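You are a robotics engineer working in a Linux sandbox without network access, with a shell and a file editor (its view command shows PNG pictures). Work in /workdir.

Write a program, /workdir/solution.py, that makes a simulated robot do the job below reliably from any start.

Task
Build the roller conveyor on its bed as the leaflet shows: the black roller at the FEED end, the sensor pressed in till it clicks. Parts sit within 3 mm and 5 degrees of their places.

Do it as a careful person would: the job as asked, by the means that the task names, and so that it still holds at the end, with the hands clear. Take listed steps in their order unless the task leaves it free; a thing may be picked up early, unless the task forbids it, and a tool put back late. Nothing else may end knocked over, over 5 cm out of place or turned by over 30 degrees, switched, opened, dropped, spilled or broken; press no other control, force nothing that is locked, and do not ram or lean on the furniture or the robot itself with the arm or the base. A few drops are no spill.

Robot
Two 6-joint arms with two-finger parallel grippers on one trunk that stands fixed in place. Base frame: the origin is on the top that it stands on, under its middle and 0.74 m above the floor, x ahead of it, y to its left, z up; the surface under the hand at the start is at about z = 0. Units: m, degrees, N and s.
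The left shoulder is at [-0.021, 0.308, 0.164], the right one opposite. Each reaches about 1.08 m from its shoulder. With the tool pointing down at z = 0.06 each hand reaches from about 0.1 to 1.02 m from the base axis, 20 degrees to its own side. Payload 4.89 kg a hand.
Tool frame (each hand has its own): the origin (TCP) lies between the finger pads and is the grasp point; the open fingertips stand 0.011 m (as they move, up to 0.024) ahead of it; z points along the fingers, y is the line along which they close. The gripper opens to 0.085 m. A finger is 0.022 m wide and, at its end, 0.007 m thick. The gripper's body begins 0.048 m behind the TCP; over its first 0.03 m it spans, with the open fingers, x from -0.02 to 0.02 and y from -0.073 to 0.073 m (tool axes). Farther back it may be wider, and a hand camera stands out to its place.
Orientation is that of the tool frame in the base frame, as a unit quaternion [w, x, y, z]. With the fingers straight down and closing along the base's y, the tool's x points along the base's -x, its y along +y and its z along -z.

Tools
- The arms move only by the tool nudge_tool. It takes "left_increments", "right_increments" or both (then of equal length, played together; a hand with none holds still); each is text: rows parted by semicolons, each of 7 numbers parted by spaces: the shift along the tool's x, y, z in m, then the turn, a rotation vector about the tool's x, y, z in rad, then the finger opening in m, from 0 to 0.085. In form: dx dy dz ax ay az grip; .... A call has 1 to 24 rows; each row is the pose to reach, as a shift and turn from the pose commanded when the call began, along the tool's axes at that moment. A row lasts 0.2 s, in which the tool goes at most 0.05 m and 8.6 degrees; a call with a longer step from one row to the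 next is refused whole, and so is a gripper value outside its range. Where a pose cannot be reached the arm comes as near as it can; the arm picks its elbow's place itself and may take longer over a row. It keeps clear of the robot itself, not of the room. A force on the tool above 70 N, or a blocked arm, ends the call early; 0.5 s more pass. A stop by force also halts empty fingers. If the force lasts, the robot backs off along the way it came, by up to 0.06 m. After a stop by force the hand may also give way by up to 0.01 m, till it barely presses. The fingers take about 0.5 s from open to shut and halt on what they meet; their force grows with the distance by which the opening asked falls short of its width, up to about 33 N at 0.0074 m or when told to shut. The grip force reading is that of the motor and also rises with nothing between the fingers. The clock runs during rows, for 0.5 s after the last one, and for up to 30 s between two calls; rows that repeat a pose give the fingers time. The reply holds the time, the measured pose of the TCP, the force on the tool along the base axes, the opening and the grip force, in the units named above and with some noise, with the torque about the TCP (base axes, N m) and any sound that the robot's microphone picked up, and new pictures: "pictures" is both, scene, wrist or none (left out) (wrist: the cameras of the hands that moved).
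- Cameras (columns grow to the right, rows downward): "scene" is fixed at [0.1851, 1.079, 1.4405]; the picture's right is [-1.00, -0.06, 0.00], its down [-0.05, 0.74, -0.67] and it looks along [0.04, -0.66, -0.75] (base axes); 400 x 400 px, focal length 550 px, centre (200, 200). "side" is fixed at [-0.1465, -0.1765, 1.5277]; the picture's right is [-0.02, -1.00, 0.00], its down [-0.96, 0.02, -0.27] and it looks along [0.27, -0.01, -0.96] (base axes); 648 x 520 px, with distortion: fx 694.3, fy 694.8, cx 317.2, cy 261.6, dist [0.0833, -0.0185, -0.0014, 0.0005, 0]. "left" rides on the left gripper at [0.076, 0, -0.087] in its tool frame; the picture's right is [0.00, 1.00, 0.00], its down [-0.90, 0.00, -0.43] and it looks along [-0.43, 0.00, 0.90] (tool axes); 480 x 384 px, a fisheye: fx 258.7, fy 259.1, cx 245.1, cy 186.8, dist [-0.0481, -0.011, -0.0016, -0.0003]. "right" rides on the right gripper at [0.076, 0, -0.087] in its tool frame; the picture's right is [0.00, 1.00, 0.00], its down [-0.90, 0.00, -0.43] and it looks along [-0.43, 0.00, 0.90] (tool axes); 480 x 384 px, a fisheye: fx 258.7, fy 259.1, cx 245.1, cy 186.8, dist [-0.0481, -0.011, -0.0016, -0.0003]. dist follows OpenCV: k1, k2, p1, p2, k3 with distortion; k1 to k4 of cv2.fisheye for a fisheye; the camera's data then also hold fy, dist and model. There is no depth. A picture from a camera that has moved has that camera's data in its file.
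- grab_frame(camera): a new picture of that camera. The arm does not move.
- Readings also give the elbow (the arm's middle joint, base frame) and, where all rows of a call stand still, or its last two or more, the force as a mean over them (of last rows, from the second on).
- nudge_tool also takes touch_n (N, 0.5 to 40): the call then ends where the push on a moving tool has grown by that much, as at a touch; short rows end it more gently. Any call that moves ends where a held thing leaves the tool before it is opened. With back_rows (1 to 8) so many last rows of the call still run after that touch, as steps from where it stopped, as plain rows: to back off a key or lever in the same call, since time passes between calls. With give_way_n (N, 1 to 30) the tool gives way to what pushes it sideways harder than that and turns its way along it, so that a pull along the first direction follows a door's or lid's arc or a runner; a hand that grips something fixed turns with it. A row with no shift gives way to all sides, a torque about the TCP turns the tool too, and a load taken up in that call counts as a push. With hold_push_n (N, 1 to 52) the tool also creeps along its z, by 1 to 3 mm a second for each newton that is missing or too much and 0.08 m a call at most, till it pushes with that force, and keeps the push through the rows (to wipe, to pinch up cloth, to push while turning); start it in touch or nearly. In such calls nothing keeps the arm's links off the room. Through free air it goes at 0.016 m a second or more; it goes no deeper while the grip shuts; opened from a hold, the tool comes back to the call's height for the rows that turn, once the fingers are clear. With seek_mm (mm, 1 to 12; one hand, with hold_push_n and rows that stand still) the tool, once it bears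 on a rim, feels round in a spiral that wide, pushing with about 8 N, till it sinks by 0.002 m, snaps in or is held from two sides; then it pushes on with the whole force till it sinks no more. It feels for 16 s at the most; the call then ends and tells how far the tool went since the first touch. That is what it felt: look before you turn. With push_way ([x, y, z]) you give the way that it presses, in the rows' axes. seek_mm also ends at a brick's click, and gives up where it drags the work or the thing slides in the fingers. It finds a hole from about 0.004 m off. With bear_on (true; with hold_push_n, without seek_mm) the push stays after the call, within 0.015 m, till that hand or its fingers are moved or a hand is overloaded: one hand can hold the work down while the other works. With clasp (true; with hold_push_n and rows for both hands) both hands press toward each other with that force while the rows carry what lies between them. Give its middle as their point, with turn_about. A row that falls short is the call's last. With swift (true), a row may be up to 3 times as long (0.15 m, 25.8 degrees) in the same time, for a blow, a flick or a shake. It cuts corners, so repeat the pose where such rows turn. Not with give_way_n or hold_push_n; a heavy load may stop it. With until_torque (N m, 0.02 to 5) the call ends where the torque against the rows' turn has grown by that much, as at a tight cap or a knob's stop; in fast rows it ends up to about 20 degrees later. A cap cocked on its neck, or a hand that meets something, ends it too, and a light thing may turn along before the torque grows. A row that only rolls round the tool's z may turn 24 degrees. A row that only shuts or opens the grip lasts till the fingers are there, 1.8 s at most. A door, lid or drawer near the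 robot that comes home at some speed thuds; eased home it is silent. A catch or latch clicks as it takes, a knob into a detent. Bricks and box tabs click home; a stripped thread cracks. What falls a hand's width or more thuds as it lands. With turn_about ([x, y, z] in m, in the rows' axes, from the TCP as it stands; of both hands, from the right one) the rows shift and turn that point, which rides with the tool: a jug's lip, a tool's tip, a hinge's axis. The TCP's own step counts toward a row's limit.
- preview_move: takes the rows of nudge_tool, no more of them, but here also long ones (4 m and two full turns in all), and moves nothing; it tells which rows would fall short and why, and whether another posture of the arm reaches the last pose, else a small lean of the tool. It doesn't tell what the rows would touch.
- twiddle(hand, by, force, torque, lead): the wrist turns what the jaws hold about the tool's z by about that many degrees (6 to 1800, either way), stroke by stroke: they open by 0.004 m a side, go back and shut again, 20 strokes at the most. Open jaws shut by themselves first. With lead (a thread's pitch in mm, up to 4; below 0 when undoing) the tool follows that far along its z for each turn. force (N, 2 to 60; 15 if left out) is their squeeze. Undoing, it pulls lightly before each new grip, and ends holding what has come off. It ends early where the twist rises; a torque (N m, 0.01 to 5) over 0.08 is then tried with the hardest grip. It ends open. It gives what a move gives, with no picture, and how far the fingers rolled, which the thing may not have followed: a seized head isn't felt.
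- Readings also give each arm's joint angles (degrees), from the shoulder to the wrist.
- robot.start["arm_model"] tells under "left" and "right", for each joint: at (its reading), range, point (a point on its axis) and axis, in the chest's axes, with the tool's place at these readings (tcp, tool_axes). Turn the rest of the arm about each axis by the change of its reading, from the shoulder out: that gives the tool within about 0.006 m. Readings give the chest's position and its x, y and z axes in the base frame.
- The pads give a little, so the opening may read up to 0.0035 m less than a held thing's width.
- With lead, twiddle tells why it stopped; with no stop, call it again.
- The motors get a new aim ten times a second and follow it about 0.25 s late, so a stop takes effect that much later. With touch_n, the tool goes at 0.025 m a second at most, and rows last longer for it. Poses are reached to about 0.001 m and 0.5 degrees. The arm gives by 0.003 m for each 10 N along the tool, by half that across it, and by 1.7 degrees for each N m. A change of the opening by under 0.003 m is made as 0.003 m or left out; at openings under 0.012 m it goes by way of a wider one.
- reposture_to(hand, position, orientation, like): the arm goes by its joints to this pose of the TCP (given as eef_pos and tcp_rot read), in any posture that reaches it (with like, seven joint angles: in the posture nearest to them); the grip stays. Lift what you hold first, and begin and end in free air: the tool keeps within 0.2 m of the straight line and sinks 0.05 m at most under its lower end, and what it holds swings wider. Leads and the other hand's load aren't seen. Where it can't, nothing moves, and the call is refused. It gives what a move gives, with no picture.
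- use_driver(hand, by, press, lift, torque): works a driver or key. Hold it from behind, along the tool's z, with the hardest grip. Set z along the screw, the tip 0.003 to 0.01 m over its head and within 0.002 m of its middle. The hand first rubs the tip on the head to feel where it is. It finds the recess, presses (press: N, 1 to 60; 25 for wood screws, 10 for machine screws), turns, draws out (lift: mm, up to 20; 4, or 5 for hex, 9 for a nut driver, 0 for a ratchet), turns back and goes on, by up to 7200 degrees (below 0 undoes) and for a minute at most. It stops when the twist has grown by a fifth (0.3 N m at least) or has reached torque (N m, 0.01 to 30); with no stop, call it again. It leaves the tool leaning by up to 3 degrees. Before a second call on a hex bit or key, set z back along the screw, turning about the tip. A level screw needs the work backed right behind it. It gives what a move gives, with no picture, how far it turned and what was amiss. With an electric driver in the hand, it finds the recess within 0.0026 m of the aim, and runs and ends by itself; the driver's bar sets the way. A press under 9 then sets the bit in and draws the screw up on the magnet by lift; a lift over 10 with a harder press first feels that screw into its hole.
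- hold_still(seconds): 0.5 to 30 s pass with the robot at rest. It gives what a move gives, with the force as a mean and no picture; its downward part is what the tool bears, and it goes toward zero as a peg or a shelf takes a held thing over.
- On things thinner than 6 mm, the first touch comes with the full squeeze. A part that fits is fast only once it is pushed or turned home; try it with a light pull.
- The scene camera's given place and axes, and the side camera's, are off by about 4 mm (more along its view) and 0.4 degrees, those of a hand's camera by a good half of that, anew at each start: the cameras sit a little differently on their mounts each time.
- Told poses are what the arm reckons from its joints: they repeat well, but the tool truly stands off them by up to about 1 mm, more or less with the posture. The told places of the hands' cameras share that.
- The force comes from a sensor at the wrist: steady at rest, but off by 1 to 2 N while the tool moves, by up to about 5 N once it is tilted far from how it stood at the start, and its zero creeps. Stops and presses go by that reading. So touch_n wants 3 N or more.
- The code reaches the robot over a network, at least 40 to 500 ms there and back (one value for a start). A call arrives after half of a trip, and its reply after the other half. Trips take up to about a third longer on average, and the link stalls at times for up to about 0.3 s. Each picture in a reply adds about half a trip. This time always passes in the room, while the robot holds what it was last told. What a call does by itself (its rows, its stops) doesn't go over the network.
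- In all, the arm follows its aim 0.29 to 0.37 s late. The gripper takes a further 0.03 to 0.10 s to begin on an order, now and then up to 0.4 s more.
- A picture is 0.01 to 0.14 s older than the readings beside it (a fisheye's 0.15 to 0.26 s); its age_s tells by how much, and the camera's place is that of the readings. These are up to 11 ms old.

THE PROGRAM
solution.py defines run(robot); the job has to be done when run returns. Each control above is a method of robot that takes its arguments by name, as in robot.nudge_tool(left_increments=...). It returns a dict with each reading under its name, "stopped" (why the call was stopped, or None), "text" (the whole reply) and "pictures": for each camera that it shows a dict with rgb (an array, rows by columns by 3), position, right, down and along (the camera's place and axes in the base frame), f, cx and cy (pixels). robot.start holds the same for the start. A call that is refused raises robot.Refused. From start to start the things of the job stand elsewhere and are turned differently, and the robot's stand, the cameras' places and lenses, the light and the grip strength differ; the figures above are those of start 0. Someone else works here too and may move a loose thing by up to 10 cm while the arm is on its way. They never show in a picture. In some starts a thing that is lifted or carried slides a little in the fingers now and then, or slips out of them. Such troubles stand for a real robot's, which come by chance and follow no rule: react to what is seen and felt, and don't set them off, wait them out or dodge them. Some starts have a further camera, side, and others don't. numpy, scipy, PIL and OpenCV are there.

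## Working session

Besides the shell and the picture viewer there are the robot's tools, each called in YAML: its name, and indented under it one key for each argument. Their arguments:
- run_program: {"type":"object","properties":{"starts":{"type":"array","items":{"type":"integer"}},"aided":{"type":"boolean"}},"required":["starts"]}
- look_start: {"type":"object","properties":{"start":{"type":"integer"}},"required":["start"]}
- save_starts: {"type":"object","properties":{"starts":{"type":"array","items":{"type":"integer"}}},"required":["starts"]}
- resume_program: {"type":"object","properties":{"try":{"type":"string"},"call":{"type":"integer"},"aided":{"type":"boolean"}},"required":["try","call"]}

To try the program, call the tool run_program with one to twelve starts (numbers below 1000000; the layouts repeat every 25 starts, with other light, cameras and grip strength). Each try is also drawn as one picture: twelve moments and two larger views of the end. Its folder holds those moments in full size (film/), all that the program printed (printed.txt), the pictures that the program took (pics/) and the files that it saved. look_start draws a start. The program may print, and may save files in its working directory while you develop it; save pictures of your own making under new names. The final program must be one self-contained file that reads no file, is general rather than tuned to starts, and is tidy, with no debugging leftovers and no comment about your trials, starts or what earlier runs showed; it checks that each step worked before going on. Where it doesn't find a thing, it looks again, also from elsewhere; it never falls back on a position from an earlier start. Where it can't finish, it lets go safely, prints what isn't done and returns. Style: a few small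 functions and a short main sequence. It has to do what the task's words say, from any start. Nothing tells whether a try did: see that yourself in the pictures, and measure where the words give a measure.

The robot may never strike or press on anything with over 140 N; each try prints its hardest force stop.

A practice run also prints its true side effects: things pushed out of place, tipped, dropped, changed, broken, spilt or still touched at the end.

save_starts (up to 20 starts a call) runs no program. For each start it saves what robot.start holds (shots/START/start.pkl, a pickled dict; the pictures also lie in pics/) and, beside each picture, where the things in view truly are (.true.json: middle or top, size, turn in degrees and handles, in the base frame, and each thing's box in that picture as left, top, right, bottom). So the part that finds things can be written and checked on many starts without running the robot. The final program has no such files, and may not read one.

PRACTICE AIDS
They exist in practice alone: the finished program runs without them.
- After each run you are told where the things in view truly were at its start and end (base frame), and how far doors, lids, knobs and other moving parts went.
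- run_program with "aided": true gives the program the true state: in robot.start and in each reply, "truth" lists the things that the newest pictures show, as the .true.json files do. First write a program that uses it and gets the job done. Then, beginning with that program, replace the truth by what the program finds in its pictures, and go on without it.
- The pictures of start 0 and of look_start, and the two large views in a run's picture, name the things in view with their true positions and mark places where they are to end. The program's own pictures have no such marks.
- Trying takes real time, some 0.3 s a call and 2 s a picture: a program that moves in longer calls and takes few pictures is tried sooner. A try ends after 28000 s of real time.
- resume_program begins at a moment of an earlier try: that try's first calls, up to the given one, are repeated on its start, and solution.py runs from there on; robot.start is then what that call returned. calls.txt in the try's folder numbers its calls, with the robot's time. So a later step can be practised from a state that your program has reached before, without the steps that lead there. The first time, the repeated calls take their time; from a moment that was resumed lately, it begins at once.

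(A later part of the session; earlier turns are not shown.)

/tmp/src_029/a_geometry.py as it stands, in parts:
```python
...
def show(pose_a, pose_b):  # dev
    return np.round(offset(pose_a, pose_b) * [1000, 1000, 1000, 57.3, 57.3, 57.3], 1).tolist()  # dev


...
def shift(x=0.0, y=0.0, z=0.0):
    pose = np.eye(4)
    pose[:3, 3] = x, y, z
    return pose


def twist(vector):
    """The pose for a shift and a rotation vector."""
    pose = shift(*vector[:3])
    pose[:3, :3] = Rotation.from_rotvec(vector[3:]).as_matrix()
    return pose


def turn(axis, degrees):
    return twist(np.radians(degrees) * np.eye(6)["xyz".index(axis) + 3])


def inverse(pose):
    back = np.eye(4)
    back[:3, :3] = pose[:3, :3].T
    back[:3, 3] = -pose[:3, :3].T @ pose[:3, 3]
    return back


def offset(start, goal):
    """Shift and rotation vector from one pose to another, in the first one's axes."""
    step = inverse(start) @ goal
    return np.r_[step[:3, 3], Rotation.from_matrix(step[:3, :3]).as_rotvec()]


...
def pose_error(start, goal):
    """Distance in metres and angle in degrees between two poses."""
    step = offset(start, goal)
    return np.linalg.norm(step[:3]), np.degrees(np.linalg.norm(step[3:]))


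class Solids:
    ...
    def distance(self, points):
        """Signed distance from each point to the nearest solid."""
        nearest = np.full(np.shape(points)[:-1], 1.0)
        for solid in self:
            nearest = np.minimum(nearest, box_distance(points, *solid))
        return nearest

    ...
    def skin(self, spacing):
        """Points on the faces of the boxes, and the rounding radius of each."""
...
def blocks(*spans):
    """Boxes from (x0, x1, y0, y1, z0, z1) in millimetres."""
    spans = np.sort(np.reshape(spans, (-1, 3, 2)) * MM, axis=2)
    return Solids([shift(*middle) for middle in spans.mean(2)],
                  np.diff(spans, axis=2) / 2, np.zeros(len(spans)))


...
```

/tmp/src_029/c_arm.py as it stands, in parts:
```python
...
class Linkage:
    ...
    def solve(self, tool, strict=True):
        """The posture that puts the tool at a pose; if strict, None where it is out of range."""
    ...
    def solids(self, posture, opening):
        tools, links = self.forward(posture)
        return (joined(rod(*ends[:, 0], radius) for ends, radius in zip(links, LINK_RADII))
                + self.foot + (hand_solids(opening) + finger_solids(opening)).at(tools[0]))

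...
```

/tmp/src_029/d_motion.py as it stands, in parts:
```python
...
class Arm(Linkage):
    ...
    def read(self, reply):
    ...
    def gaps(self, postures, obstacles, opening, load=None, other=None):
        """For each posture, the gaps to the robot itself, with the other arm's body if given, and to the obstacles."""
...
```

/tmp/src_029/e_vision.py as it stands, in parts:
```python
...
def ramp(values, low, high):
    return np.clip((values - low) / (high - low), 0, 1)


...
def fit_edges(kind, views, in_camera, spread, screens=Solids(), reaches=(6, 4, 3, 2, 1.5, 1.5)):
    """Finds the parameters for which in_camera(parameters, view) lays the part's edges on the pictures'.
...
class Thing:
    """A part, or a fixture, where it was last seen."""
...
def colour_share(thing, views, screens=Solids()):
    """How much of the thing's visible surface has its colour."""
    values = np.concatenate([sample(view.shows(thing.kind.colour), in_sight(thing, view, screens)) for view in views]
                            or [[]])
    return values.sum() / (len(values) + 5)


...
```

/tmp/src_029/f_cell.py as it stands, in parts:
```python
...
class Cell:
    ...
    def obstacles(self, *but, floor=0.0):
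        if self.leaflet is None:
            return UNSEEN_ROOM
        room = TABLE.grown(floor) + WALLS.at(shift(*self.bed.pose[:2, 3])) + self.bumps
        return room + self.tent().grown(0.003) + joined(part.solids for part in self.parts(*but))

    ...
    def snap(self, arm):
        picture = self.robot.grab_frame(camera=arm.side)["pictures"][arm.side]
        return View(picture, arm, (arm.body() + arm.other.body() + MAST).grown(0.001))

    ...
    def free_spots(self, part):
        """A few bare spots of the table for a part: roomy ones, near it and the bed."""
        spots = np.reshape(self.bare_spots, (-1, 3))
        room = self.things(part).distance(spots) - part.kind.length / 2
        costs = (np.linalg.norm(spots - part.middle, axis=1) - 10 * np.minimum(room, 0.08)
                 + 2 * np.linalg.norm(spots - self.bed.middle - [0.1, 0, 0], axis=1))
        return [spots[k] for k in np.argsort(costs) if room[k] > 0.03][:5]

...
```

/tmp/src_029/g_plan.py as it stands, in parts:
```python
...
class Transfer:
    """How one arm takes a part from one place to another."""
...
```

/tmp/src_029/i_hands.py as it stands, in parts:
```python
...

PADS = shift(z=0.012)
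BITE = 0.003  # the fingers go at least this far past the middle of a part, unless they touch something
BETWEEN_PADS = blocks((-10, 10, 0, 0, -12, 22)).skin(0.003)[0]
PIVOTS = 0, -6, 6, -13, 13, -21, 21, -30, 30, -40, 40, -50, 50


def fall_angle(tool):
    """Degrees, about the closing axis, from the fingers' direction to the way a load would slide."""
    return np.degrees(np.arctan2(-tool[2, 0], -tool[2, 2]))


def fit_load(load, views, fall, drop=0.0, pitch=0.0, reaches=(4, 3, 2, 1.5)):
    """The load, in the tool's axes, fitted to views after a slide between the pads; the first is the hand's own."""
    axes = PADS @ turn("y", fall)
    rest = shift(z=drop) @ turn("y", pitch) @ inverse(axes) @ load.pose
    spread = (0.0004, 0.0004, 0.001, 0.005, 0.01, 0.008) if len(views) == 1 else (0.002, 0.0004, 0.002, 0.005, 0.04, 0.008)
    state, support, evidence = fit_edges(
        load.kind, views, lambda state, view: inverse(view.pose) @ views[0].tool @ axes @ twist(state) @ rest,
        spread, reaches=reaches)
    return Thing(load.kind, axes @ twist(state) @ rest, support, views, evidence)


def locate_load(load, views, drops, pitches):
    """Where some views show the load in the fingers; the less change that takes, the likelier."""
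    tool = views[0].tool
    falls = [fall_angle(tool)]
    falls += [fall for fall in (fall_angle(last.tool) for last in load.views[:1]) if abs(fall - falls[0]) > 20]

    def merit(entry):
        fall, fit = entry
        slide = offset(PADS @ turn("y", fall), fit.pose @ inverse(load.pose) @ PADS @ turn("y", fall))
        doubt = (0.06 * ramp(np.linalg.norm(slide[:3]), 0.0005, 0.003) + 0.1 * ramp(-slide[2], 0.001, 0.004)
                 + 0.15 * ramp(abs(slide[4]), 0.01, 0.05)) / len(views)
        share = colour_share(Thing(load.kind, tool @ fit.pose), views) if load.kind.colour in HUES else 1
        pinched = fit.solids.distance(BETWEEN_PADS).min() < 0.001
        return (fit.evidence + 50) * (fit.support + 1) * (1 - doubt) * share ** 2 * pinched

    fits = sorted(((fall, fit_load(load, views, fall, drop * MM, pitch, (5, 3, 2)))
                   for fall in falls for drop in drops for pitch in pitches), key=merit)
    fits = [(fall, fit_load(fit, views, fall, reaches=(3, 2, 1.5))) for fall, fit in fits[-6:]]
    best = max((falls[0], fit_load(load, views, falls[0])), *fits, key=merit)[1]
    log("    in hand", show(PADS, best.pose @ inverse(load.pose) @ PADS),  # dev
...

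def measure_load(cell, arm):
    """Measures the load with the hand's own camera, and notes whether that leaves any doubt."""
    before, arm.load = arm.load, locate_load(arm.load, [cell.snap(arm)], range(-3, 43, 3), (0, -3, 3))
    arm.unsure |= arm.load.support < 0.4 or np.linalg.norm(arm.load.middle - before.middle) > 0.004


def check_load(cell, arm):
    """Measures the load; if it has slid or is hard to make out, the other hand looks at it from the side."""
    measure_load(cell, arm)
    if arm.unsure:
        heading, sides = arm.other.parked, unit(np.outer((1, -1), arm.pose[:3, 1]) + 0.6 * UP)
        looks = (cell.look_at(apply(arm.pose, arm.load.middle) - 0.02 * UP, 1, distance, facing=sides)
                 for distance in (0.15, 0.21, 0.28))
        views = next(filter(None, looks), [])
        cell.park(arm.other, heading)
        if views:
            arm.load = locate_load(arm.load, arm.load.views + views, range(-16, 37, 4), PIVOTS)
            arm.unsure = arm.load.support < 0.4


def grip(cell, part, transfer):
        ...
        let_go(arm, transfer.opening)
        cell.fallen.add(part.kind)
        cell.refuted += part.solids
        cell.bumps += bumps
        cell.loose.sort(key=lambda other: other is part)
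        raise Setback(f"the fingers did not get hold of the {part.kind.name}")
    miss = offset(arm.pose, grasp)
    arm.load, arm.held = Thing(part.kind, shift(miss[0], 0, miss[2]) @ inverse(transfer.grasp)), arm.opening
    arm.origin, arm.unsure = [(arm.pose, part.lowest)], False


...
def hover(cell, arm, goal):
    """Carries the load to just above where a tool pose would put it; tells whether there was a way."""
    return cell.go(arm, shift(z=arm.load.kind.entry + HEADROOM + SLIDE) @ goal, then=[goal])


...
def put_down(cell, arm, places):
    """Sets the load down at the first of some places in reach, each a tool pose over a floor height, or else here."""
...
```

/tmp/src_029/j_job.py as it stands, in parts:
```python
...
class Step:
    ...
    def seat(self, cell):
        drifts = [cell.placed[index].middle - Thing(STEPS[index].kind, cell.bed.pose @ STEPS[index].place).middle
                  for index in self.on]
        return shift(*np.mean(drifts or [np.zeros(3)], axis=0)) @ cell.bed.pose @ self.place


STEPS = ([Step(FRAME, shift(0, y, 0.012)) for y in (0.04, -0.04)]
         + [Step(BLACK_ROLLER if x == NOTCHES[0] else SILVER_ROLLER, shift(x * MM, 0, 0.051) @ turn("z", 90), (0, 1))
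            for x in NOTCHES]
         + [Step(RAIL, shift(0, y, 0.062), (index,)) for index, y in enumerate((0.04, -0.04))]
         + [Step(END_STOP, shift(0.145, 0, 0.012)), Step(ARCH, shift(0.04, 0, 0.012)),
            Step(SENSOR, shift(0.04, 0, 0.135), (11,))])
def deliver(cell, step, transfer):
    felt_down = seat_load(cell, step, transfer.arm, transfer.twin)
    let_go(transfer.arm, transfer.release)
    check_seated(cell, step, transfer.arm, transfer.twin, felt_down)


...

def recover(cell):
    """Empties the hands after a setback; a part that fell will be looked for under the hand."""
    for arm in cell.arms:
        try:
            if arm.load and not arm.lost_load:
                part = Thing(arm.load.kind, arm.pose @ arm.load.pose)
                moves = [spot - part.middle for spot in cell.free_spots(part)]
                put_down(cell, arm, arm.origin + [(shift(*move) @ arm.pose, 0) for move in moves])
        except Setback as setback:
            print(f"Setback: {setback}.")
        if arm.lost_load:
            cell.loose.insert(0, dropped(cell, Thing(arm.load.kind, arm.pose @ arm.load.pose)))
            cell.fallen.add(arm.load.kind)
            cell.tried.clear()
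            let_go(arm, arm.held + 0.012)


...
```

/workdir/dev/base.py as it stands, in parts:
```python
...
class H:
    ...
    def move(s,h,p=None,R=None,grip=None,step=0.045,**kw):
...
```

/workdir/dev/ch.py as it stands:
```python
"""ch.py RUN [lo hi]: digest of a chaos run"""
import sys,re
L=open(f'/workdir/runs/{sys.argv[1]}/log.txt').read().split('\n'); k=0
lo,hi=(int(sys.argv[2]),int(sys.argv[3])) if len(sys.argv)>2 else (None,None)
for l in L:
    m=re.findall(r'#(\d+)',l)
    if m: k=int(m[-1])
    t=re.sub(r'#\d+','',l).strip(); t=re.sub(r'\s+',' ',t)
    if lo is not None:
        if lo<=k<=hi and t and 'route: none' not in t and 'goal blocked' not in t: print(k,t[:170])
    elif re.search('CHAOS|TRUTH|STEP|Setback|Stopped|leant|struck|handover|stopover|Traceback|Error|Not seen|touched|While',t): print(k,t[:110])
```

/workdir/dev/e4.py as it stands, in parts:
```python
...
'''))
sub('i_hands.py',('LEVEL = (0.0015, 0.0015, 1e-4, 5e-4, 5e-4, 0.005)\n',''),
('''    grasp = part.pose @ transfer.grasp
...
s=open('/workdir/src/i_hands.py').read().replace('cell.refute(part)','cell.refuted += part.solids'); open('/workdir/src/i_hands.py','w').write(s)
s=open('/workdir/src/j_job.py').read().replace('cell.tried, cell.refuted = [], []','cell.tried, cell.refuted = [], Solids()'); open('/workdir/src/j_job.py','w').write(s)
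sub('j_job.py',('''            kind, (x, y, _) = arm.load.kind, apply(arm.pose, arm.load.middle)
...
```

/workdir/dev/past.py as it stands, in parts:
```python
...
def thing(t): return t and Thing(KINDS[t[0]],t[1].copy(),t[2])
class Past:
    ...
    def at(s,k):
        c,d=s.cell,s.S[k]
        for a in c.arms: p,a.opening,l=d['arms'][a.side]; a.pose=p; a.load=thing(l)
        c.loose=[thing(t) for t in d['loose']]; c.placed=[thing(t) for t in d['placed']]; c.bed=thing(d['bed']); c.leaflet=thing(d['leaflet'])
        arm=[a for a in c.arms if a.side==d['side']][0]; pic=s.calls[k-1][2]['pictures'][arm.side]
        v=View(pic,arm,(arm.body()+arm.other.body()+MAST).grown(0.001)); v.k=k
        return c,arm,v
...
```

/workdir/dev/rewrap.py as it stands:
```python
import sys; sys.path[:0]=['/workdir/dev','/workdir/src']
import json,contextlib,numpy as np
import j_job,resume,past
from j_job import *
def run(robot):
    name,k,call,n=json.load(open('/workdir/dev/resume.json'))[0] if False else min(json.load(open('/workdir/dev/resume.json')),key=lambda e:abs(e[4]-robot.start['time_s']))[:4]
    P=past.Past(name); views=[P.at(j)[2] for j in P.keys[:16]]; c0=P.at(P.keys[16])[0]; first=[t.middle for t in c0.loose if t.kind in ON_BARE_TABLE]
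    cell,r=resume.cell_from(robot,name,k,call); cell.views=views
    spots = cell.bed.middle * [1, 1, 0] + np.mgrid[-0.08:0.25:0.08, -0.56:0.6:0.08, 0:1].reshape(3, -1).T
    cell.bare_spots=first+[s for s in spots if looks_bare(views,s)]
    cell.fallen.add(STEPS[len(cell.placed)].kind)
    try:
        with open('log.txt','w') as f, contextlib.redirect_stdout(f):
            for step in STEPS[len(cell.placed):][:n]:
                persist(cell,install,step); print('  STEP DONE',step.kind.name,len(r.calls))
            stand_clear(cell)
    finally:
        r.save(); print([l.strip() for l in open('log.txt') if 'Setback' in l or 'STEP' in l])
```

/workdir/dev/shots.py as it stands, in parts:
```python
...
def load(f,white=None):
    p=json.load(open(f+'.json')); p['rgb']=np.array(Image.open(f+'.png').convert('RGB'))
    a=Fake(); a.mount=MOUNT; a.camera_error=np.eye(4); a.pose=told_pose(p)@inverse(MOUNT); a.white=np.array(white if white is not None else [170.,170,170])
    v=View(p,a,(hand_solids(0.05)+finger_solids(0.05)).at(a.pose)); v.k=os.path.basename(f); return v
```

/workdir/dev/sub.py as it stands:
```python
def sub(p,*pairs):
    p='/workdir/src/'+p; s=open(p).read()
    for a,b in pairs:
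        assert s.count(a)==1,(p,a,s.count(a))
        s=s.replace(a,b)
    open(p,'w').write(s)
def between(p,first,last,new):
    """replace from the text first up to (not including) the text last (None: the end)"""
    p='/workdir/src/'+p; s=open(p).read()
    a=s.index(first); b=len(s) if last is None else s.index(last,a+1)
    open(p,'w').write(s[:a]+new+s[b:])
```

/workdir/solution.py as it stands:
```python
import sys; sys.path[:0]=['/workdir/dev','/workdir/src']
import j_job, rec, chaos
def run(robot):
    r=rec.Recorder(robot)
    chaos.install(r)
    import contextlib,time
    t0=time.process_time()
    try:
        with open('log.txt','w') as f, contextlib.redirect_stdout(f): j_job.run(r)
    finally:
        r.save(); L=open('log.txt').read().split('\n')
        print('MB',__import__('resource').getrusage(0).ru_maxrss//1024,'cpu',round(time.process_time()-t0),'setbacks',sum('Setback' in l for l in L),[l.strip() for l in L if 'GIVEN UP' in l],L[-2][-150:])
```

View /workdir/dev/v.png

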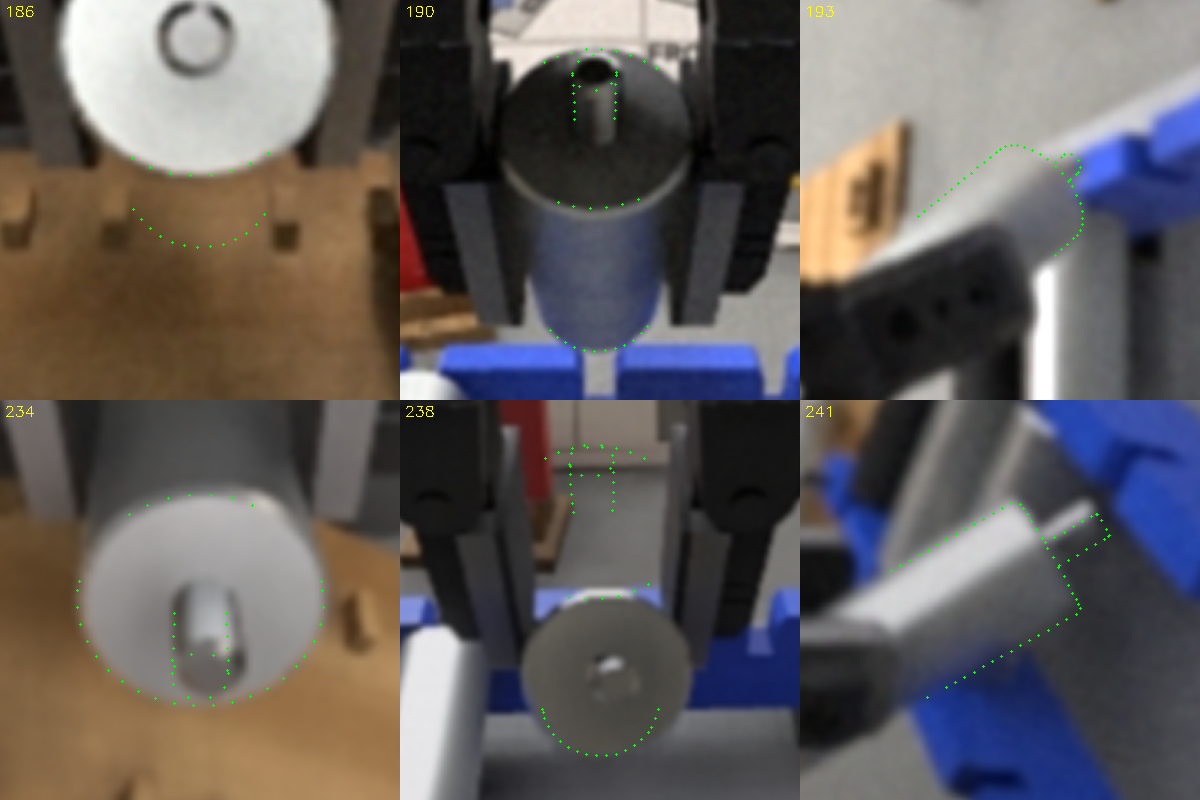

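```bash
cd /workdir/dev; export OMP_NUM_THREADS=1; cat > t64.py <<'EOF'
import sys
if sys.argv[1]=='old': sys.path.insert(0,'/tmp/src_029'); import j_job
from past import *
import glob,os,io,contextlib,time,i_hands
out={}
for d in sorted(glob.glob('/workdir/runs/02[5-9]_start*')):
    if not os.path.exists(d+'/states.pkl'): continue
    P=Past(os.path.basename(d)); n=0
    for i,k in enumerate(P.keys[1:],1):
        s=P.S[k]; p=P.S[P.keys[i-1]]
        if s['caller']=='look_at' and p['caller']=='measure_load' and p['arms'][p['side']][2] and s['arms'][p['side']][2] and (n:=n+1)<4:
            # replay from the pick on
            j=i-1
            while P.S[P.keys[j-1]]['caller']=='measure_load': j-=1
            if P.S[P.keys[j-1]]['caller']!='grip': continue
            c,a,v=P.at(P.keys[j]); load=a.load; c.park=lambda *x:True; t=time.time()
            with contextlib.redirect_stdout(io.StringIO()):
                l=load
                for m in range(j,i):
                    v=P.at(P.keys[m])[2]; v2=P.at(k)[2]; P.at(P.keys[m]); a.load=l; c.snap=lambda arm:v; c.look_at=lambda *x,**y:[v2]; a.unsure=True
                    (check_load if m==i-1 else measure_load)(c,a); l=a.load
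            del c.snap,c.look_at,c.park
            print(d[14:],k,load.kind.name[:8],((l.middle-load.middle)*1000).round(1),round(pose_error(l.pose,load.pose)[1]),round(l.support,2),round(l.evidence),round(time.time()-t,1),flush=True)
EOF
python t64.py old > /tmp/o.txt 2>&1 &
python - <<'EOF'
from sub import *
between('i_hands.py','PADS = shift(z=0.012)','def measure_load','''BITE = 0.003  # the fingers go at least this far past the middle of a part, unless they touch something
BETWEEN_PADS = blocks((-10, 10, 0, 0, -12, 22)).skin(0.003)[0]
# How a load may have moved between the pads: millimetres aside and down, and degrees about the closing axis.
SLIGHT_MOVES = list(itertools.product([0], range(-3, 43, 3), (0, -3, 3)))
ALL_MOVES = list(itertools.product((0, -5, 5), range(-16, 37, 4), (0, -6, 6, -13, 13, -21, 21, -30, 30, -40, 40, -50, 50)))


def fall_angle(tool):
    """Degrees, about the closing axis, from the fingers' direction to the way a load would slide."""
    return np.degrees(np.arctan2(-tool[2, 0], -tool[2, 2]))


def fit_load(load, views, axes, move=(0, 0, 0), reaches=(4, 3, 2, 1.5)):
    """The load, in the tool's axes, fitted to views after a move in some axes; the first view is the hand's own."""
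    rest = shift(move[0] * MM, 0, move[1] * MM) @ turn("y", move[2]) @ inverse(axes) @ load.pose
    aside, down, pitch = (0.0004, 0.001, 0.01) if len(views) == 1 else (0.002, 0.002, 0.04)
    state, support, evidence = fit_edges(
        load.kind, views, lambda state, view: inverse(view.pose) @ views[0].tool @ axes @ twist(state) @ rest,
        (aside, 0.0004, down, 0.005, pitch, 0.008), reaches=reaches)
    return Thing(load.kind, axes @ twist(state) @ rest, support, views, evidence)


def locate_load(load, views, moves):
    """Where some views show the load in the fingers; the less change that takes, the likelier."""
    tool = views[0].tool
    pinch = np.average(BETWEEN_PADS, axis=0, weights=np.maximum(-load.solids.distance(BETWEEN_PADS), 1e-9))
    falls = [fall_angle(tool)]
    falls += [fall for fall in (fall_angle(last.tool) for last in load.views[:1]) if abs(fall - falls[0]) > 20]
    frames = [shift(*pinch) @ turn("y", fall) for fall in falls]

    def merit(entry):
        axes, fit = entry
        slide = offset(axes, fit.pose @ inverse(load.pose) @ axes)
        doubt = (0.06 * ramp(np.linalg.norm(slide[:3]), 0.0005, 0.003) + 0.1 * ramp(-slide[2], 0.001, 0.004)
                 + 0.15 * ramp(abs(slide[4]), 0.01, 0.05)) / len(views)
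        share = colour_share(Thing(load.kind, tool @ fit.pose), views) if load.kind.colour in HUES else 1
        pinched = fit.solids.distance(BETWEEN_PADS).min() < 0.001
        return (fit.evidence + 50) * (fit.support + 1) * (1 - doubt) * share ** 2 * pinched

    fits = sorted(((axes, fit_load(load, views, axes, move, (5, 3, 2))) for axes in frames for move in moves), key=merit)
    fits = [(axes, fit_load(fit, views, axes, reaches=(3, 2, 1.5))) for axes, fit in fits[-6:]]
    best = max((frames[0], fit_load(load, views, frames[0])), *fits, key=merit)[1]
    log("    in hand", show(shift(*pinch), best.pose @ inverse(load.pose) @ shift(*pinch)),  # dev
        f"support {best.support:.2f} evidence {best.evidence:.0f} views {len(views)}")  # dev
    return best


''')
sub('i_hands.py',('[cell.snap(arm)], range(-3, 43, 3), (0, -3, 3))','[cell.snap(arm)], SLIGHT_MOVES)'),('arm.load.views + views, range(-16, 37, 4), PIVOTS)','arm.load.views + views, ALL_MOVES)'))
EOF
grep -n "PADS" ../src/*.py | grep -v BETWEEN; python t64.py new > /tmp/n.txt 2>&1; wait; paste /tmp/o.txt <(cut -d' ' -f3- /tmp/n.txt) | cut -c1-170
```

```text
025_start16 531 silver r [-4.7 -0.9  8. ] 12 0.6 101 1.4	silver r [-3.  -1.   5.1] 21 0.79 180 3.3
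028_start204 81 side fra [-1.2  0.1  0.7] 0 0.84 563 2.3	side fra [-1.2  0.2  0.7] 0 0.84 572 5.2
028_start204 241 silver r [10.  -0.3 -8.2] 42 0.46 20 1.4	silver r [2.7 0.2 5.4] 40 0.61 50 3.1
028_start205 78 side fra [-1.1  0.5  0.3] 1 0.88 515 1.7	side fra [-1.1  0.5  0.2] 1 0.88 503 4.1
028_start205 305 guide ra [-6.6  0.8 -3.7] 26 0.51 274 1.5	guide ra [-2.6  0.9 -0.1] 26 0.77 303 3.3
028_start205 355 guide ra [ 1.3  0.3 -0.4] 0 0.7 279 1.5	guide ra [ 3.4  0.3 -0.3] 0 0.79 259 3.2
028_start211 306 guide ra [-7.9  0.  -5.9] 21 0.48 352 1.4	guide ra [-0.6  0.1 -0.5] 21 0.82 420 3.4
028_start211 395 guide ra [-1.2  0.2 -0.3] 19 0.72 345 1.4	guide ra [-1.3  0.2 -0.5] 19 0.73 352 3.3
028_start219 76 side fra [-0.3  0.1  4.8] 0 0.85 640 1.9	side fra [-0.3  0.1  4.8] 0 0.86 642 4.6
028_start219 354 silver r [-0.8  0.5  0.1] 1 0.79 139 1.3	silver r [-0.7  0.5 -0.1] 1 0.76 139 3.0
029_start308 193 silver r [ 10.7   0.1 -13.3] 53 0.5 37 1.4	silver r [ 3.5 -0.  -0. ] 48 0.42 52 3.2
029_start315 311 guide ra [-3.9 -0.6 -0.3] 13 0.63 359 1.4	guide ra [-0.7 -0.7  1.4] 13 0.79 380 3.2
029_start323 378 sensor a [-0.2  0.   5.6] 0 0.77 593 1.9	sensor a [-0.2  0.   5.6] 0 0.77 587 4.3
```

```bash
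cd /workdir/dev; export OMP_NUM_THREADS=1; python - <<'EOF'
from sub import *
between('i_hands.py','def measure_load','def check_load','''def measure_load(cell, arm):
    """Measures the load with the hand's own camera, and notes whether that leaves any doubt."""
    before, arm.load = arm.load, locate_load(arm.load, [cell.snap(arm)], SLIGHT_MOVES)
    arm.unsure |= arm.load.support < 0.4 or np.linalg.norm(arm.load.middle - before.middle) > 0.004
    if arm.load.support < 0.4:
        arm.load.pose = before.pose


''')
EOF
python t64.py new 2>&1 | cut -c1-100; grep -h "in hand" ../runs/02[89]*/log.txt | grep "views 1" | sed 's/.*support //' | awk '{print $1}' | sort -n | head -40 | tr '\n' ' '
```

```text
025_start16 531 silver r [-3.  -1.   5.1] 21 0.79 180 3.4
028_start204 81 side fra [-1.2  0.2  0.7] 0 0.84 572 5.1
028_start204 241 silver r [ 2.6 -0.1  5.4] 40 0.58 56 3.1
028_start205 78 side fra [-1.1  0.5  0.2] 1 0.88 503 4.1
028_start205 305 guide ra [-2.6  0.8 -0.1] 26 0.75 307 3.2
028_start205 355 guide ra [ 3.4  0.3 -0.3] 0 0.79 259 3.0
028_start211 306 guide ra [-0.2  0.1 -0.3] 21 0.8 429 3.2
028_start211 395 guide ra [-1.   0.1 -0.2] 19 0.72 346 3.1
028_start219 76 side fra [-0.3  0.1  4.8] 0 0.86 642 4.6
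028_start219 354 silver r [-0.7  0.5 -0.1] 1 0.76 139 3.0
029_start308 193 silver r [-3.5 -0.1  0.6] 50 0.58 68 2.9
029_start315 311 guide ra [-0.7 -0.7  1.4] 13 0.79 380 3.1
029_start323 378 sensor a [-0.2  0.   5.6] 0 0.77 587 4.1
0.00 0.05 0.06 0.14 0.17 0.24 0.28 0.32 0.33 0.36 0.36 0.41 0.41 0.42 0.46 0.46 0.46 0.47 0.47 0.48 0.49 0.49 0.51 0.51 0.53 0.53 0.53 0.53 0.54 0.54 0.55 0.55 0.55 0.55 0.56 0.56 0.56 0.56 0.56 0.56 
```

```bash
cd /workdir/dev; export OMP_NUM_THREADS=1; python - <<'EOF'
from sub import *
sub('i_hands.py',('range(-16, 37, 4), (0, -6, 6, -13, 13, -21, 21, -30, 30, -40, 40, -50, 50)))','range(-12, 37, 4), range(-56, 57, 7)))'),
('arm.origin, arm.unsure = [(arm.pose, part.lowest)], False','arm.origin, arm.unsure = [(arm.pose, part)], False'),
('''    """Carries the load to just above where a tool pose would put it; tells whether there was a way."""
''','''    """Carries the load to just above where a tool pose would put it; tells whether there was a way, and room."""
    posture = arm.solve(goal)
    if posture is None or arm.gaps([posture], cell.obstacles(), arm.opening)[1].min() < -0.004:
        log("    no room at the goal")  # dev
        return False
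'''))
sub('j_job.py',('''                part = Thing(arm.load.kind, arm.pose @ arm.load.pose)
                moves = [spot - part.middle for spot in cell.free_spots(part)]
                put_down(cell, arm, arm.origin + [(shift(*move) @ arm.pose, 0) for move in moves])
''','''                put_down(cell, arm, retreats(cell, arm))
'''),('''def recover(cell):''','''def retreats(cell, arm):
    """Where a load may be left: as it lay before, or as the hand stood there, or else on the bare table."""
    for tool, before in arm.origin:
        yield before.pose @ inverse(arm.load.pose), before.lowest
        yield tool, before.lowest
    part = Thing(arm.load.kind, arm.pose @ arm.load.pose)
    yield from ((shift(*spot - part.middle) @ arm.pose, 0) for spot in cell.free_spots(part))


def recover(cell):'''))
EOF
python t64.py new 2>&1 | cut -c1-100
```

```text
025_start16 531 silver r [-3.  -1.   5.1] 21 0.79 180 3.7
028_start204 81 side fra [-1.2  0.1  0.7] 0 0.84 566 5.7
028_start204 241 silver r [2.6 0.  5.4] 40 0.61 56 3.6
028_start205 78 side fra [-1.1  0.5  0.3] 1 0.87 515 4.7
028_start205 305 guide ra [-2.5  0.7  0. ] 26 0.75 316 3.6
028_start205 355 guide ra [ 3.4  0.3 -0.3] 0 0.79 259 3.5
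028_start211 306 guide ra [-0.2  0.1 -0.3] 21 0.8 429 3.6
028_start211 395 guide ra [-1.   0.1 -0.2] 19 0.73 344 3.5
028_start219 76 side fra [-0.3  0.1  4.8] 0 0.86 642 5.0
028_start219 354 silver r [-0.7  0.5 -0.1] 1 0.76 139 3.3
029_start308 193 silver r [-4.2 -0.1 -1.4] 45 0.69 94 3.2
029_start315 311 guide ra [-0.7 -0.7  1.4] 13 0.82 383 3.5
029_start323 378 sensor a [-0.2  0.1  5.6] 0 0.77 609 4.7
```

```bash
cd /workdir/dev; python ch.py 029_start322 455 580 | cut -c1-150
```

```text
459 look sensor [0.335 0.021 0. ] 0.2 2 []
465 look sensor [ 0.603 -0.087 0. ] 0.22 1 []
474 look sensor [0.373 0.442 0. ] 0.24 2 [([0.212, 0.534, 0.021], 0.49)]
481 look sensor [0.212 0.534 0.021] 0.12 2 [([0.213, 0.542, 0.012], 0.86)]
481 lookalikes [-0.5, 0.1, 0.2, -0.1, -1.0, -0.0] 0.86 0.86 True
481 dot [np.float64(0.014436435699462846)]
484 dot [np.float64(0.45849302411079407)]
484 right lean 15 0.046 0.046 0.3 [-0.016 0. 0.006]
484 preview: right hand would fall short: row 24 (row 24: the arm would meet the other arm; short by 0.024 m and 0.0 degrees; no clear posture reaches
484 right lean 45 0.046 0.046 -0.5 [-0.014 0. 0.016]
484 right lean 30 0.046 0.046 -0.5 [-0.017 0. 0.012]
484 right lean 30 0.0285 0.046 -0.5 [-0.014 0. 0.01 ]
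484 right lean 30 0.046 0.046 -0.5 [-0.017 0. 0.012]
484 right lean 45 0.046 0.046 -0.5 [-0.017 0. 0.023]
484 set aside sensor [ 0.47 -0.07 0.01] 0.0
484 right lean 15 0.046 0.031 0.3 [-0.02 0. 0.007]
484 preview: right hand would fall short: row 24 (row 24: the arm would meet the other arm; short by 0.017 m and 0.0 degrees; no clear posture reaches
484 set aside sensor [ 0.47 -0.07 0.01] 0.0
484 right lean 15 0.046 0.046 0.3 [-0.016 0. 0.006]
484 preview: right hand would fall short: row 22 (row 22: the arm would meet the other arm; short by 0.021 m and 0.0 degrees; no clear posture reaches
484 set aside sensor [ 0.31 -0.23 0.01] 0.0
484 left lean 30 0.046 0.046 0.3 [-0.017 0. -0.008]
505 hover [-0.0, -0.3, -0.5, -0.3, -0.0, 0.0] support 0.74
505 confirm sensor support 0.82 share 0.77
505 grip 0.024 [-0.6, 0.0, -0.3, 0.2, -0.2, -0.1] [0.2 1.7 1.7]
510 in hand [0.2, -0.0, -0.0, 0.0, -0.0, -0.0] support 0.58 evidence 18 views 1
510 lowered [ 0.2 -0.7 -0.1] [-0.9 1. -0.2]
510 Setback: the sensor had to be set aside first.
526 look sensor [ 0.31 -0.226 0.012] 0.12 2 [([0.311, -0.226, 0.012], 0.76)]
526 lookalikes [0.1, 0.0, 0.1, 0.2, -0.5, 0.1] 0.76 0.75 True
526 dot [np.float64(0.016397941112518244)]
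529 dot [np.float64(0.5876231491565704)]
529 left lean 30 0.046 0.046 -0.5 [-0.017 0. 0.012]
529 left lean 30 0.046 0.046 -0.5 [-0.017 0. 0.012]
529 right lean 0 0.046 0.046 0.3 [-0.016 0. 0.002]
537 hover [-0.0, 0.1, -0.1, 0.2, -0.0, -0.0] support 0.82
537 confirm sensor support 0.87 share 0.68
537 grip 0.024 [0.2, -0.2, -0.2, -0.1, 0.0, -0.1] [1.7 0.2 1.1]
542 in hand [-0.4, 0.0, -0.2, -0.0, -2.7, -0.0] support 0.89 evidence 44 views 1
545 in hand [-0.7, 0.0, 0.3, 0.0, 3.5, -0.0] support 1.00 evidence 51 views 1
545 bed [-0.7, -0.1, -0.0, 0.0, -0.0, -0.0] 0.84
545 lowered [ 0.2 -0.9 0.1] [2.9 1.2 1.6]
552 bed [-0.6, 0.5, -0.0, -0.0, 0.0, 0.1] 0.74
552 placed sensor [-0.2, -0.1, 0.1, -0.0, -0.3, 0.0] 0.3 support 1.00
552 STEP DONE sensor calls 164 drops 0
552 NOTE heard: snap
552 STEP DONE sensor calls 9 drops 0
567 bed [1.7, -0.6, -0.3, -0.0, -0.0, -0.1] 0.88
567 placed side frame [-1.0, -0.0, -0.1, 0.4, 0.8, 0.2] 2.1 support 0.87
567 placed side frame [-0.5, 0.1, 0.3, 0.3, 0.7, -0.0] 1.8 support 0.91
567 placed black roller [-0.7, 0.2, -0.6, -0.0, 0.5, -0.0] 1.2 support 0.90
567 placed silver roller [-0.0, -0.3, -0.7, 0.0, 0.5, 0.0] 1.2 support 0.95
567 placed silver roller [-0.5, 0.2, -0.7, -0.0, 0.2, 0.0] 1.0 support 0.89
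567 placed silver roller [-0.1, 0.8, -1.4, 0.0, -0.6, -0.1] 2.1 support 0.94
567 placed silver roller [0.2, -3.0, 3.2, 0.0, 0.0, 0.0] 4.4 support 0.67
567 placed silver roller [0.2, 0.1, -0.1, -0.0, -0.2, 0.0] 0.4 support 0.81
567 placed guide rail [0.4, -0.6, -0.7, -0.2, 0.4, -0.1] 1.8 support 0.86
567 placed guide rail [0.4, -0.1, -0.5, 0.4, 0.3, -0.0] 1.3 support 0.83
567 placed end stop [-1.0, -0.1, -1.7, 0.1, 0.5, -0.2] 2.1 support 0.92
567 placed sensor arch [-0.2, -0.2, -1.1, 0.1, 0.0, -0.2] 1.3 support 0.79
567 placed sensor [0.5, 0.3, -1.1, -0.5, -0.5, 0.1] 1.4 support 0.97
575 bed [0.2, 0.5, 0.1, 0.0, -0.0, -0.1] 0.84
575 placed silver roller [-0.5, -0.4, 0.5, -0.0, -0.3, 0.2] 0.9 support 0.92
575 The conveyor is built and the sensor has clicked.
```

View /workdir/runs/029_start322/film.png

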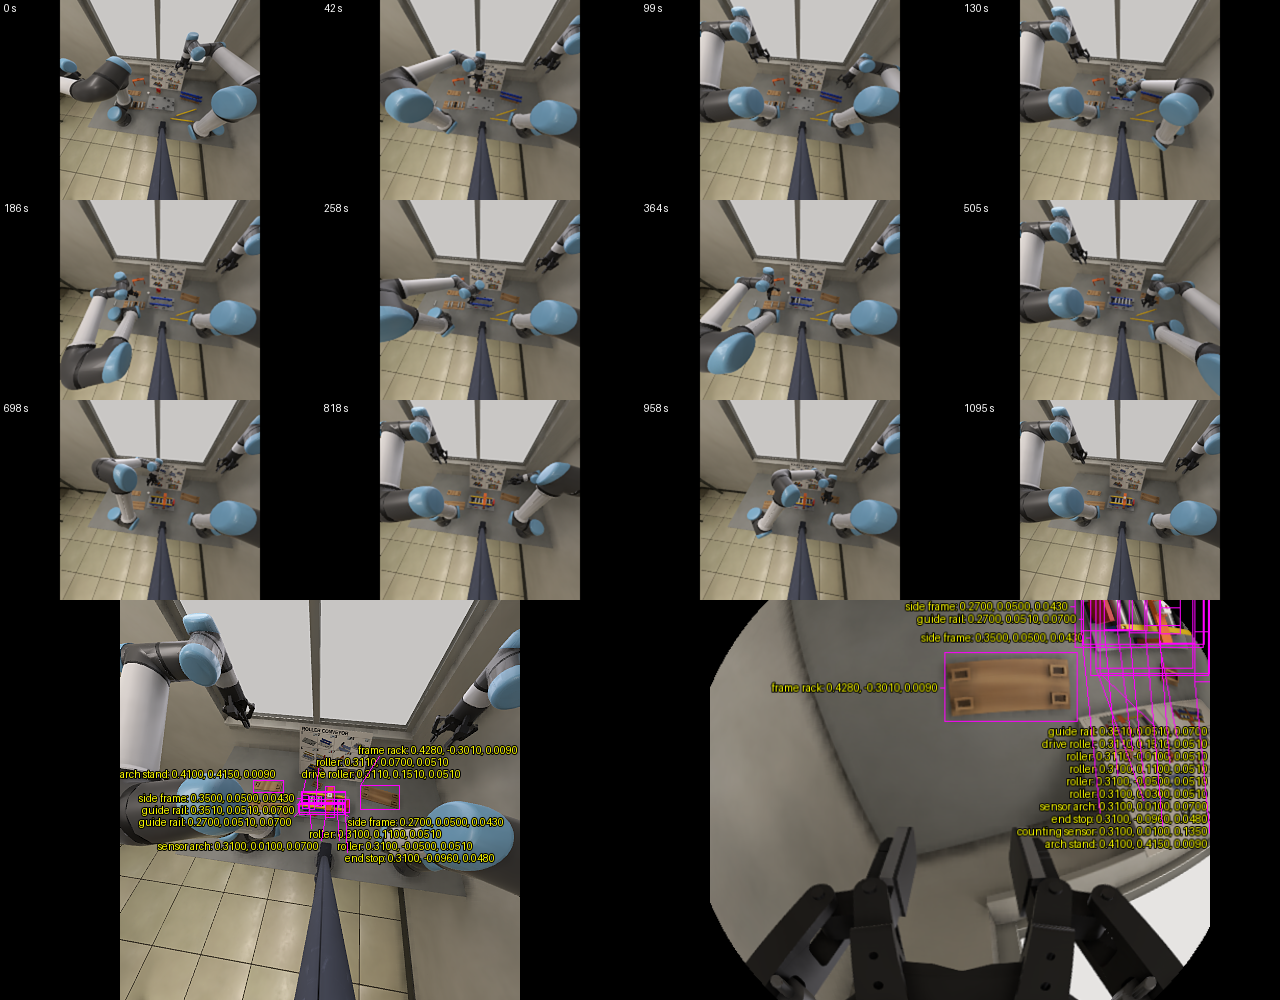

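```bash
cd /workdir/dev; cat mkresume.py; ls; sed -n 176,190p ../runs/029_start308/calls.txt | cut -c1-150
```

```text
"""mkresume.py RUN K CALL NSTEPS ...: set up solution.py to resume at call CALL with the state of snap K"""
import sys,json,pickle,shutil
a=sys.argv[1:]; out=[]
for i in range(0,len(a),4):
    run,k,call,n=a[i],*map(int,a[i+1:i+4]); calls=pickle.load(open(f'/workdir/runs/{run}/rec.pkl','rb'))[1]
    out.append([run,k,call,n,[c[2]['time_s'] for c in calls[:call] if not isinstance(c[2],str) and 'time_s' in c[2]][-1]])
json.dump(out,open('/workdir/dev/resume.json','w')); print(out); shutil.copy('/workdir/dev/rewrap.py','/workdir/solution.py')
__pycache__
base.py
brief.py
build.py
calR13.npy
calls.py
ch.py
chaos.json
chaos.py
data.py
e1.py
e2.py
e3.py
e4.py
looks.py
looks_new.pkl
looks_old.pkl
m1.png
m2.png
m2.py
m3.png
m3.py
m4.py
m5.py
m6.py
m7.py
m8.py
m_bed.py
meas.py
mkresume.py
mkroll.py
mkstates.py
mock.py
mont.py
past.py
pics.py
prev.py
rec.py
replay.py
resume.json
resume.py
rewrap.py
roll.pkl
shots.py
show_survey.py
sub.py
t1.py
t10.py
t11.py
t12.py
t13.py
t14.py
t15.py
t16.py
t17.py
t18.py
t19.py
t2.py
t20.py
t21.py
t22.py
t23.py
t24.py
t25.py
t26.py
t27.py
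t28.py
t29.py
t3.py
t30.py
t31.py
t32.py
t33.py
t34.py
t35.py
t36.py
t4.py
t40.py
t41.py
t42.py
t43.py
t44.py
t45.py
t46.py
t47.py
t48.py
t49.py
t5.py
t50.py
t51.py
t52.py
t53.py
t54.py
t55.py
t56.py
t57.py
t58.py
t6.py
t60.py
t61.py
t62.py
t63.py
t64.py
t7.py
t8.py
t9.py
truth.py
v.png
v2.png
view.py
wrapper.py
176 328.0 s nudge_tool
177 328.1 s grab_frame
178 342.1 s nudge_tool
179 342.2 s preview_move
180 347.5 s nudge_tool
181 347.6 s grab_frame
182 349.6 s nudge_tool
183 352.3 s nudge_tool
184 354.1 s nudge_tool
185 356.4 s nudge_tool
186 356.5 s grab_frame
187 356.9 s preview_move
188 361.1 s nudge_tool
189 365.2 s nudge_tool
190 365.3 s grab_frame
```

```bash
cd /workdir/dev; cat rewrap.py resume.py
```

```text
import sys; sys.path[:0]=['/workdir/dev','/workdir/src']
import json,contextlib,numpy as np
import j_job,resume,past
from j_job import *
def run(robot):
    name,k,call,n=json.load(open('/workdir/dev/resume.json'))[0] if False else min(json.load(open('/workdir/dev/resume.json')),key=lambda e:abs(e[4]-robot.start['time_s']))[:4]
    P=past.Past(name); views=[P.at(j)[2] for j in P.keys[:16]]; c0=P.at(P.keys[16])[0]; first=[t.middle for t in c0.loose if t.kind in ON_BARE_TABLE]
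    cell,r=resume.cell_from(robot,name,k,call); cell.views=views
    spots = cell.bed.middle * [1, 1, 0] + np.mgrid[-0.08:0.25:0.08, -0.56:0.6:0.08, 0:1].reshape(3, -1).T
    cell.bare_spots=first+[s for s in spots if looks_bare(views,s)]
    cell.fallen.add(STEPS[len(cell.placed)].kind)
    try:
        with open('log.txt','w') as f, contextlib.redirect_stdout(f):
            for step in STEPS[len(cell.placed):][:n]:
                persist(cell,install,step); print('  STEP DONE',step.kind.name,len(r.calls))
            stand_clear(cell)
    finally:
        r.save(); print([l.strip() for l in open('log.txt') if 'Setback' in l or 'STEP' in l])
"""cell_from(robot, run, k, call): the Cell as it was at snap k of a run, with the arms as the resumed robot has them"""
from past import *
import rec
def cell_from(robot,run,k,call):
    P=Past(run); c,arm,v=P.at(k); r=rec.Recorder(robot); r.start=P.start
    c.robot=r
    for a in c.arms: a.robot=r
    last=[x[2] for x in P.calls[:call] if x[0]=='nudge_tool'][-1]
    for a in c.arms:
        a.read(last)
        g=[x[1][a.side+'_increments'] for x in P.calls[:call] if x[0]=='nudge_tool' and a.side+'_increments' in x[1]][-1]
        a.grip=float(g.split()[-1])
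    return c,r
```

```bash
cd /workdir/dev; python - <<'EOF'
s=open('rewrap.py').read()
s=s.replace('''            for step in STEPS[len(cell.placed):][:n]:
''','''            for arm in cell.arms:
                if arm.load:
                    i=P.keys.index(k); g=P.S[P.keys[i-1]]; step=STEPS[len(cell.placed)]; arm.held=arm.opening; arm.other.parked=HOME
                    tool=P.calls[k-3][2]; arm2=Arm(P,arm.side); arm2.read(tool); arm.origin=[(arm2.pose,past.thing(g['loose'][0]))]
                    twin=inverse(step.seat(cell))@P.S[P.keys[i+1]]['arms'][arm.side][0]@arm.load.pose; twin[:3,3]=0
                    twin=turn('z',180*(twin[0,0]<0))@turn('x',np.degrees(np.arctan2(twin[2,1],twin[2,2]))) if step.kind.solids is ROLLER_SHAPE else min(step.kind.twins,key=lambda t:pose_error(t,twin)[1])
                    try:
                        measure_load(cell,arm); deliver(cell,step,Transfer(arm,None,twin,None,None,0,0,0,arm.held+0.005,HOME)); print('  STEP DONE at once'); n-=1
                    except Setback as e: print('Setback',e); recover(cell)
            for step in STEPS[len(cell.placed):][:n]:
''')
open('rewrap.py','w').write(s)
EOF
python mkresume.py 029_start308 186 185 1 028_start204 234 233 1 028_start211 299 298 1 028_start205 298 297 1
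```

```text
[['029_start308', 186, 185, 1, 356.4], ['028_start204', 234, 233, 1, 550.7], ['028_start211', 299, 298, 1, 582.9], ['028_start205', 298, 297, 1, 579.9]]
```

resume_program:
  try: "029_start308"
  call: 185

```text
start 308: the program ran to its end; ended at 492 s after 62 calls; force stops 0; side effects: none; picture: runs/030_start308/film.png
truly, at the start (base frame, m): side frame middle [0.383, -0.233, 0.039], turned -78.0 degrees; guide rail middle [0.183, -0.293, 0.008], turned 112.0 degrees; side frame middle [0.436, -0.221, 0.039], turned -78.0 degrees; guide rail middle [0.283, -0.262, 0.008], turned -87.0 degrees; drive roller middle [0.2, 0.395, 0.018], turned -82.0 degrees; roller middle [0.206, 0.356, 0.018], turned -82.0 degrees; roller middle [0.212, 0.316, 0.018], turned -82.0 degrees; roller middle [0.182, 0.514, 0.018], turned -82.0 degrees; roller middle [0.188, 0.474, 0.018], turned -82.0 degrees; roller middle [0.194, 0.435, 0.018], turned -82.0 degrees; sensor arch middle [0.305, 0.656, 0.058], turned -114.0 degrees; end stop middle [0.471, 0.194, 0.044], turned 14.0 degrees; counting sensor middle [0.496, 0.312, 0.012], turned 104.0 degrees; frame rack middle [0.41, -0.227, 0.009], turned -78.0 degrees; leaflet middle [0.629, 0.1, 0.133], turned -90.0 degrees
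truly, at the end (base frame, m): side frame middle [0.27, 0.1, 0.043], turned 90.0 degrees; guide rail middle [0.183, -0.293, 0.008], turned 112.0 degrees; side frame middle [0.35, 0.1, 0.043], turned 90.0 degrees; guide rail middle [0.283, -0.262, 0.008], turned -87.0 degrees; drive roller middle [0.309, 0.201, 0.051], turned -90.0 degrees; roller middle [0.206, 0.356, 0.018], turned -81.0 degrees; roller middle [0.311, 0.16, 0.051], turned -90.0 degrees; roller middle [0.182, 0.515, 0.018], turned -81.0 degrees; roller middle [0.311, 0.12, 0.051], turned 90.0 degrees; roller middle [0.21, 0.438, 0.018], turned -83.0 degrees; sensor arch middle [0.305, 0.656, 0.058], turned -114.0 degrees; end stop middle [0.471, 0.194, 0.044], turned 14.0 degrees; counting sensor middle [0.496, 0.312, 0.012], turned 104.0 degrees; arch stand middle [0.41, 0.465, 0.009], turned 0.0 degrees
['Setback the silver roller does not go into its seat', 'Setback: the fingers did not get hold of the silver roller.', 'STEP DONE silver roller 60']
```

resume_program:
  try: "028_start204"
  call: 233

```text
start 204: the program ran to its end; ended at 609 s after 27 calls; force stops 0; side effects: none; picture: runs/031_start204/film.png
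truly, at the start (base frame, m): side frame middle [0.412, -0.309, 0.039], turned -90.0 degrees; guide rail middle [0.093, -0.141, 0.008], turned 81.0 degrees; side frame middle [0.466, -0.309, 0.039], turned -90.0 degrees; guide rail middle [0.289, -0.377, 0.008], turned 72.0 degrees; drive roller middle [0.197, 0.322, 0.018], turned -84.0 degrees; roller middle [0.201, 0.283, 0.018], turned -84.0 degrees; roller middle [0.205, 0.243, 0.018], turned -84.0 degrees; roller middle [0.261, 0.59, 0.012], turned 69.0 degrees; roller middle [0.19, 0.402, 0.018], turned -84.0 degrees; roller middle [0.194, 0.362, 0.018], turned -84.0 degrees; sensor arch middle [0.427, 0.415, 0.062], turned 106.0 degrees; end stop middle [0.461, 0.028, 0.044], turned -8.0 degrees; counting sensor middle [0.451, 0.177, 0.012], turned 25.0 degrees; leaflet middle [0.602, -0.008, 0.133], turned -90.0 degrees; frame rack middle [0.439, -0.309, 0.009], turned -90.0 degrees; slotted block middle [0.461, 0.028, 0.009], turned -8.0 degrees
truly, at the end (base frame, m): side frame middle [0.35, 0.0, 0.043], turned 90.0 degrees; guide rail middle [0.093, -0.141, 0.008], turned 81.0 degrees; side frame middle [0.27, 0.0, 0.043], turned 90.0 degrees; guide rail middle [0.289, -0.377, 0.008], turned 72.0 degrees; drive roller middle [0.31, 0.1, 0.051], turned -90.0 degrees; roller middle [0.202, 0.283, 0.018], turned -84.0 degrees; roller middle [0.31, 0.06, 0.051], turned -89.0 degrees; roller middle [0.261, 0.59, 0.012], turned 69.0 degrees; roller middle [0.31, -0.02, 0.051], turned 91.0 degrees; roller middle [0.31, 0.02, 0.051], turned -89.0 degrees; sensor arch middle [0.427, 0.415, 0.062], turned 106.0 degrees; end stop middle [0.461, 0.028, 0.044], turned -8.0 degrees; counting sensor middle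 [0.451, 0.177, 0.012], turned 25.0 degrees; frame rack middle [0.439, -0.309, 0.009], turned -90.0 degrees; arch stand middle [0.369, 0.345, 0.009], turned 33.0 degrees
['STEP DONE at once']
```

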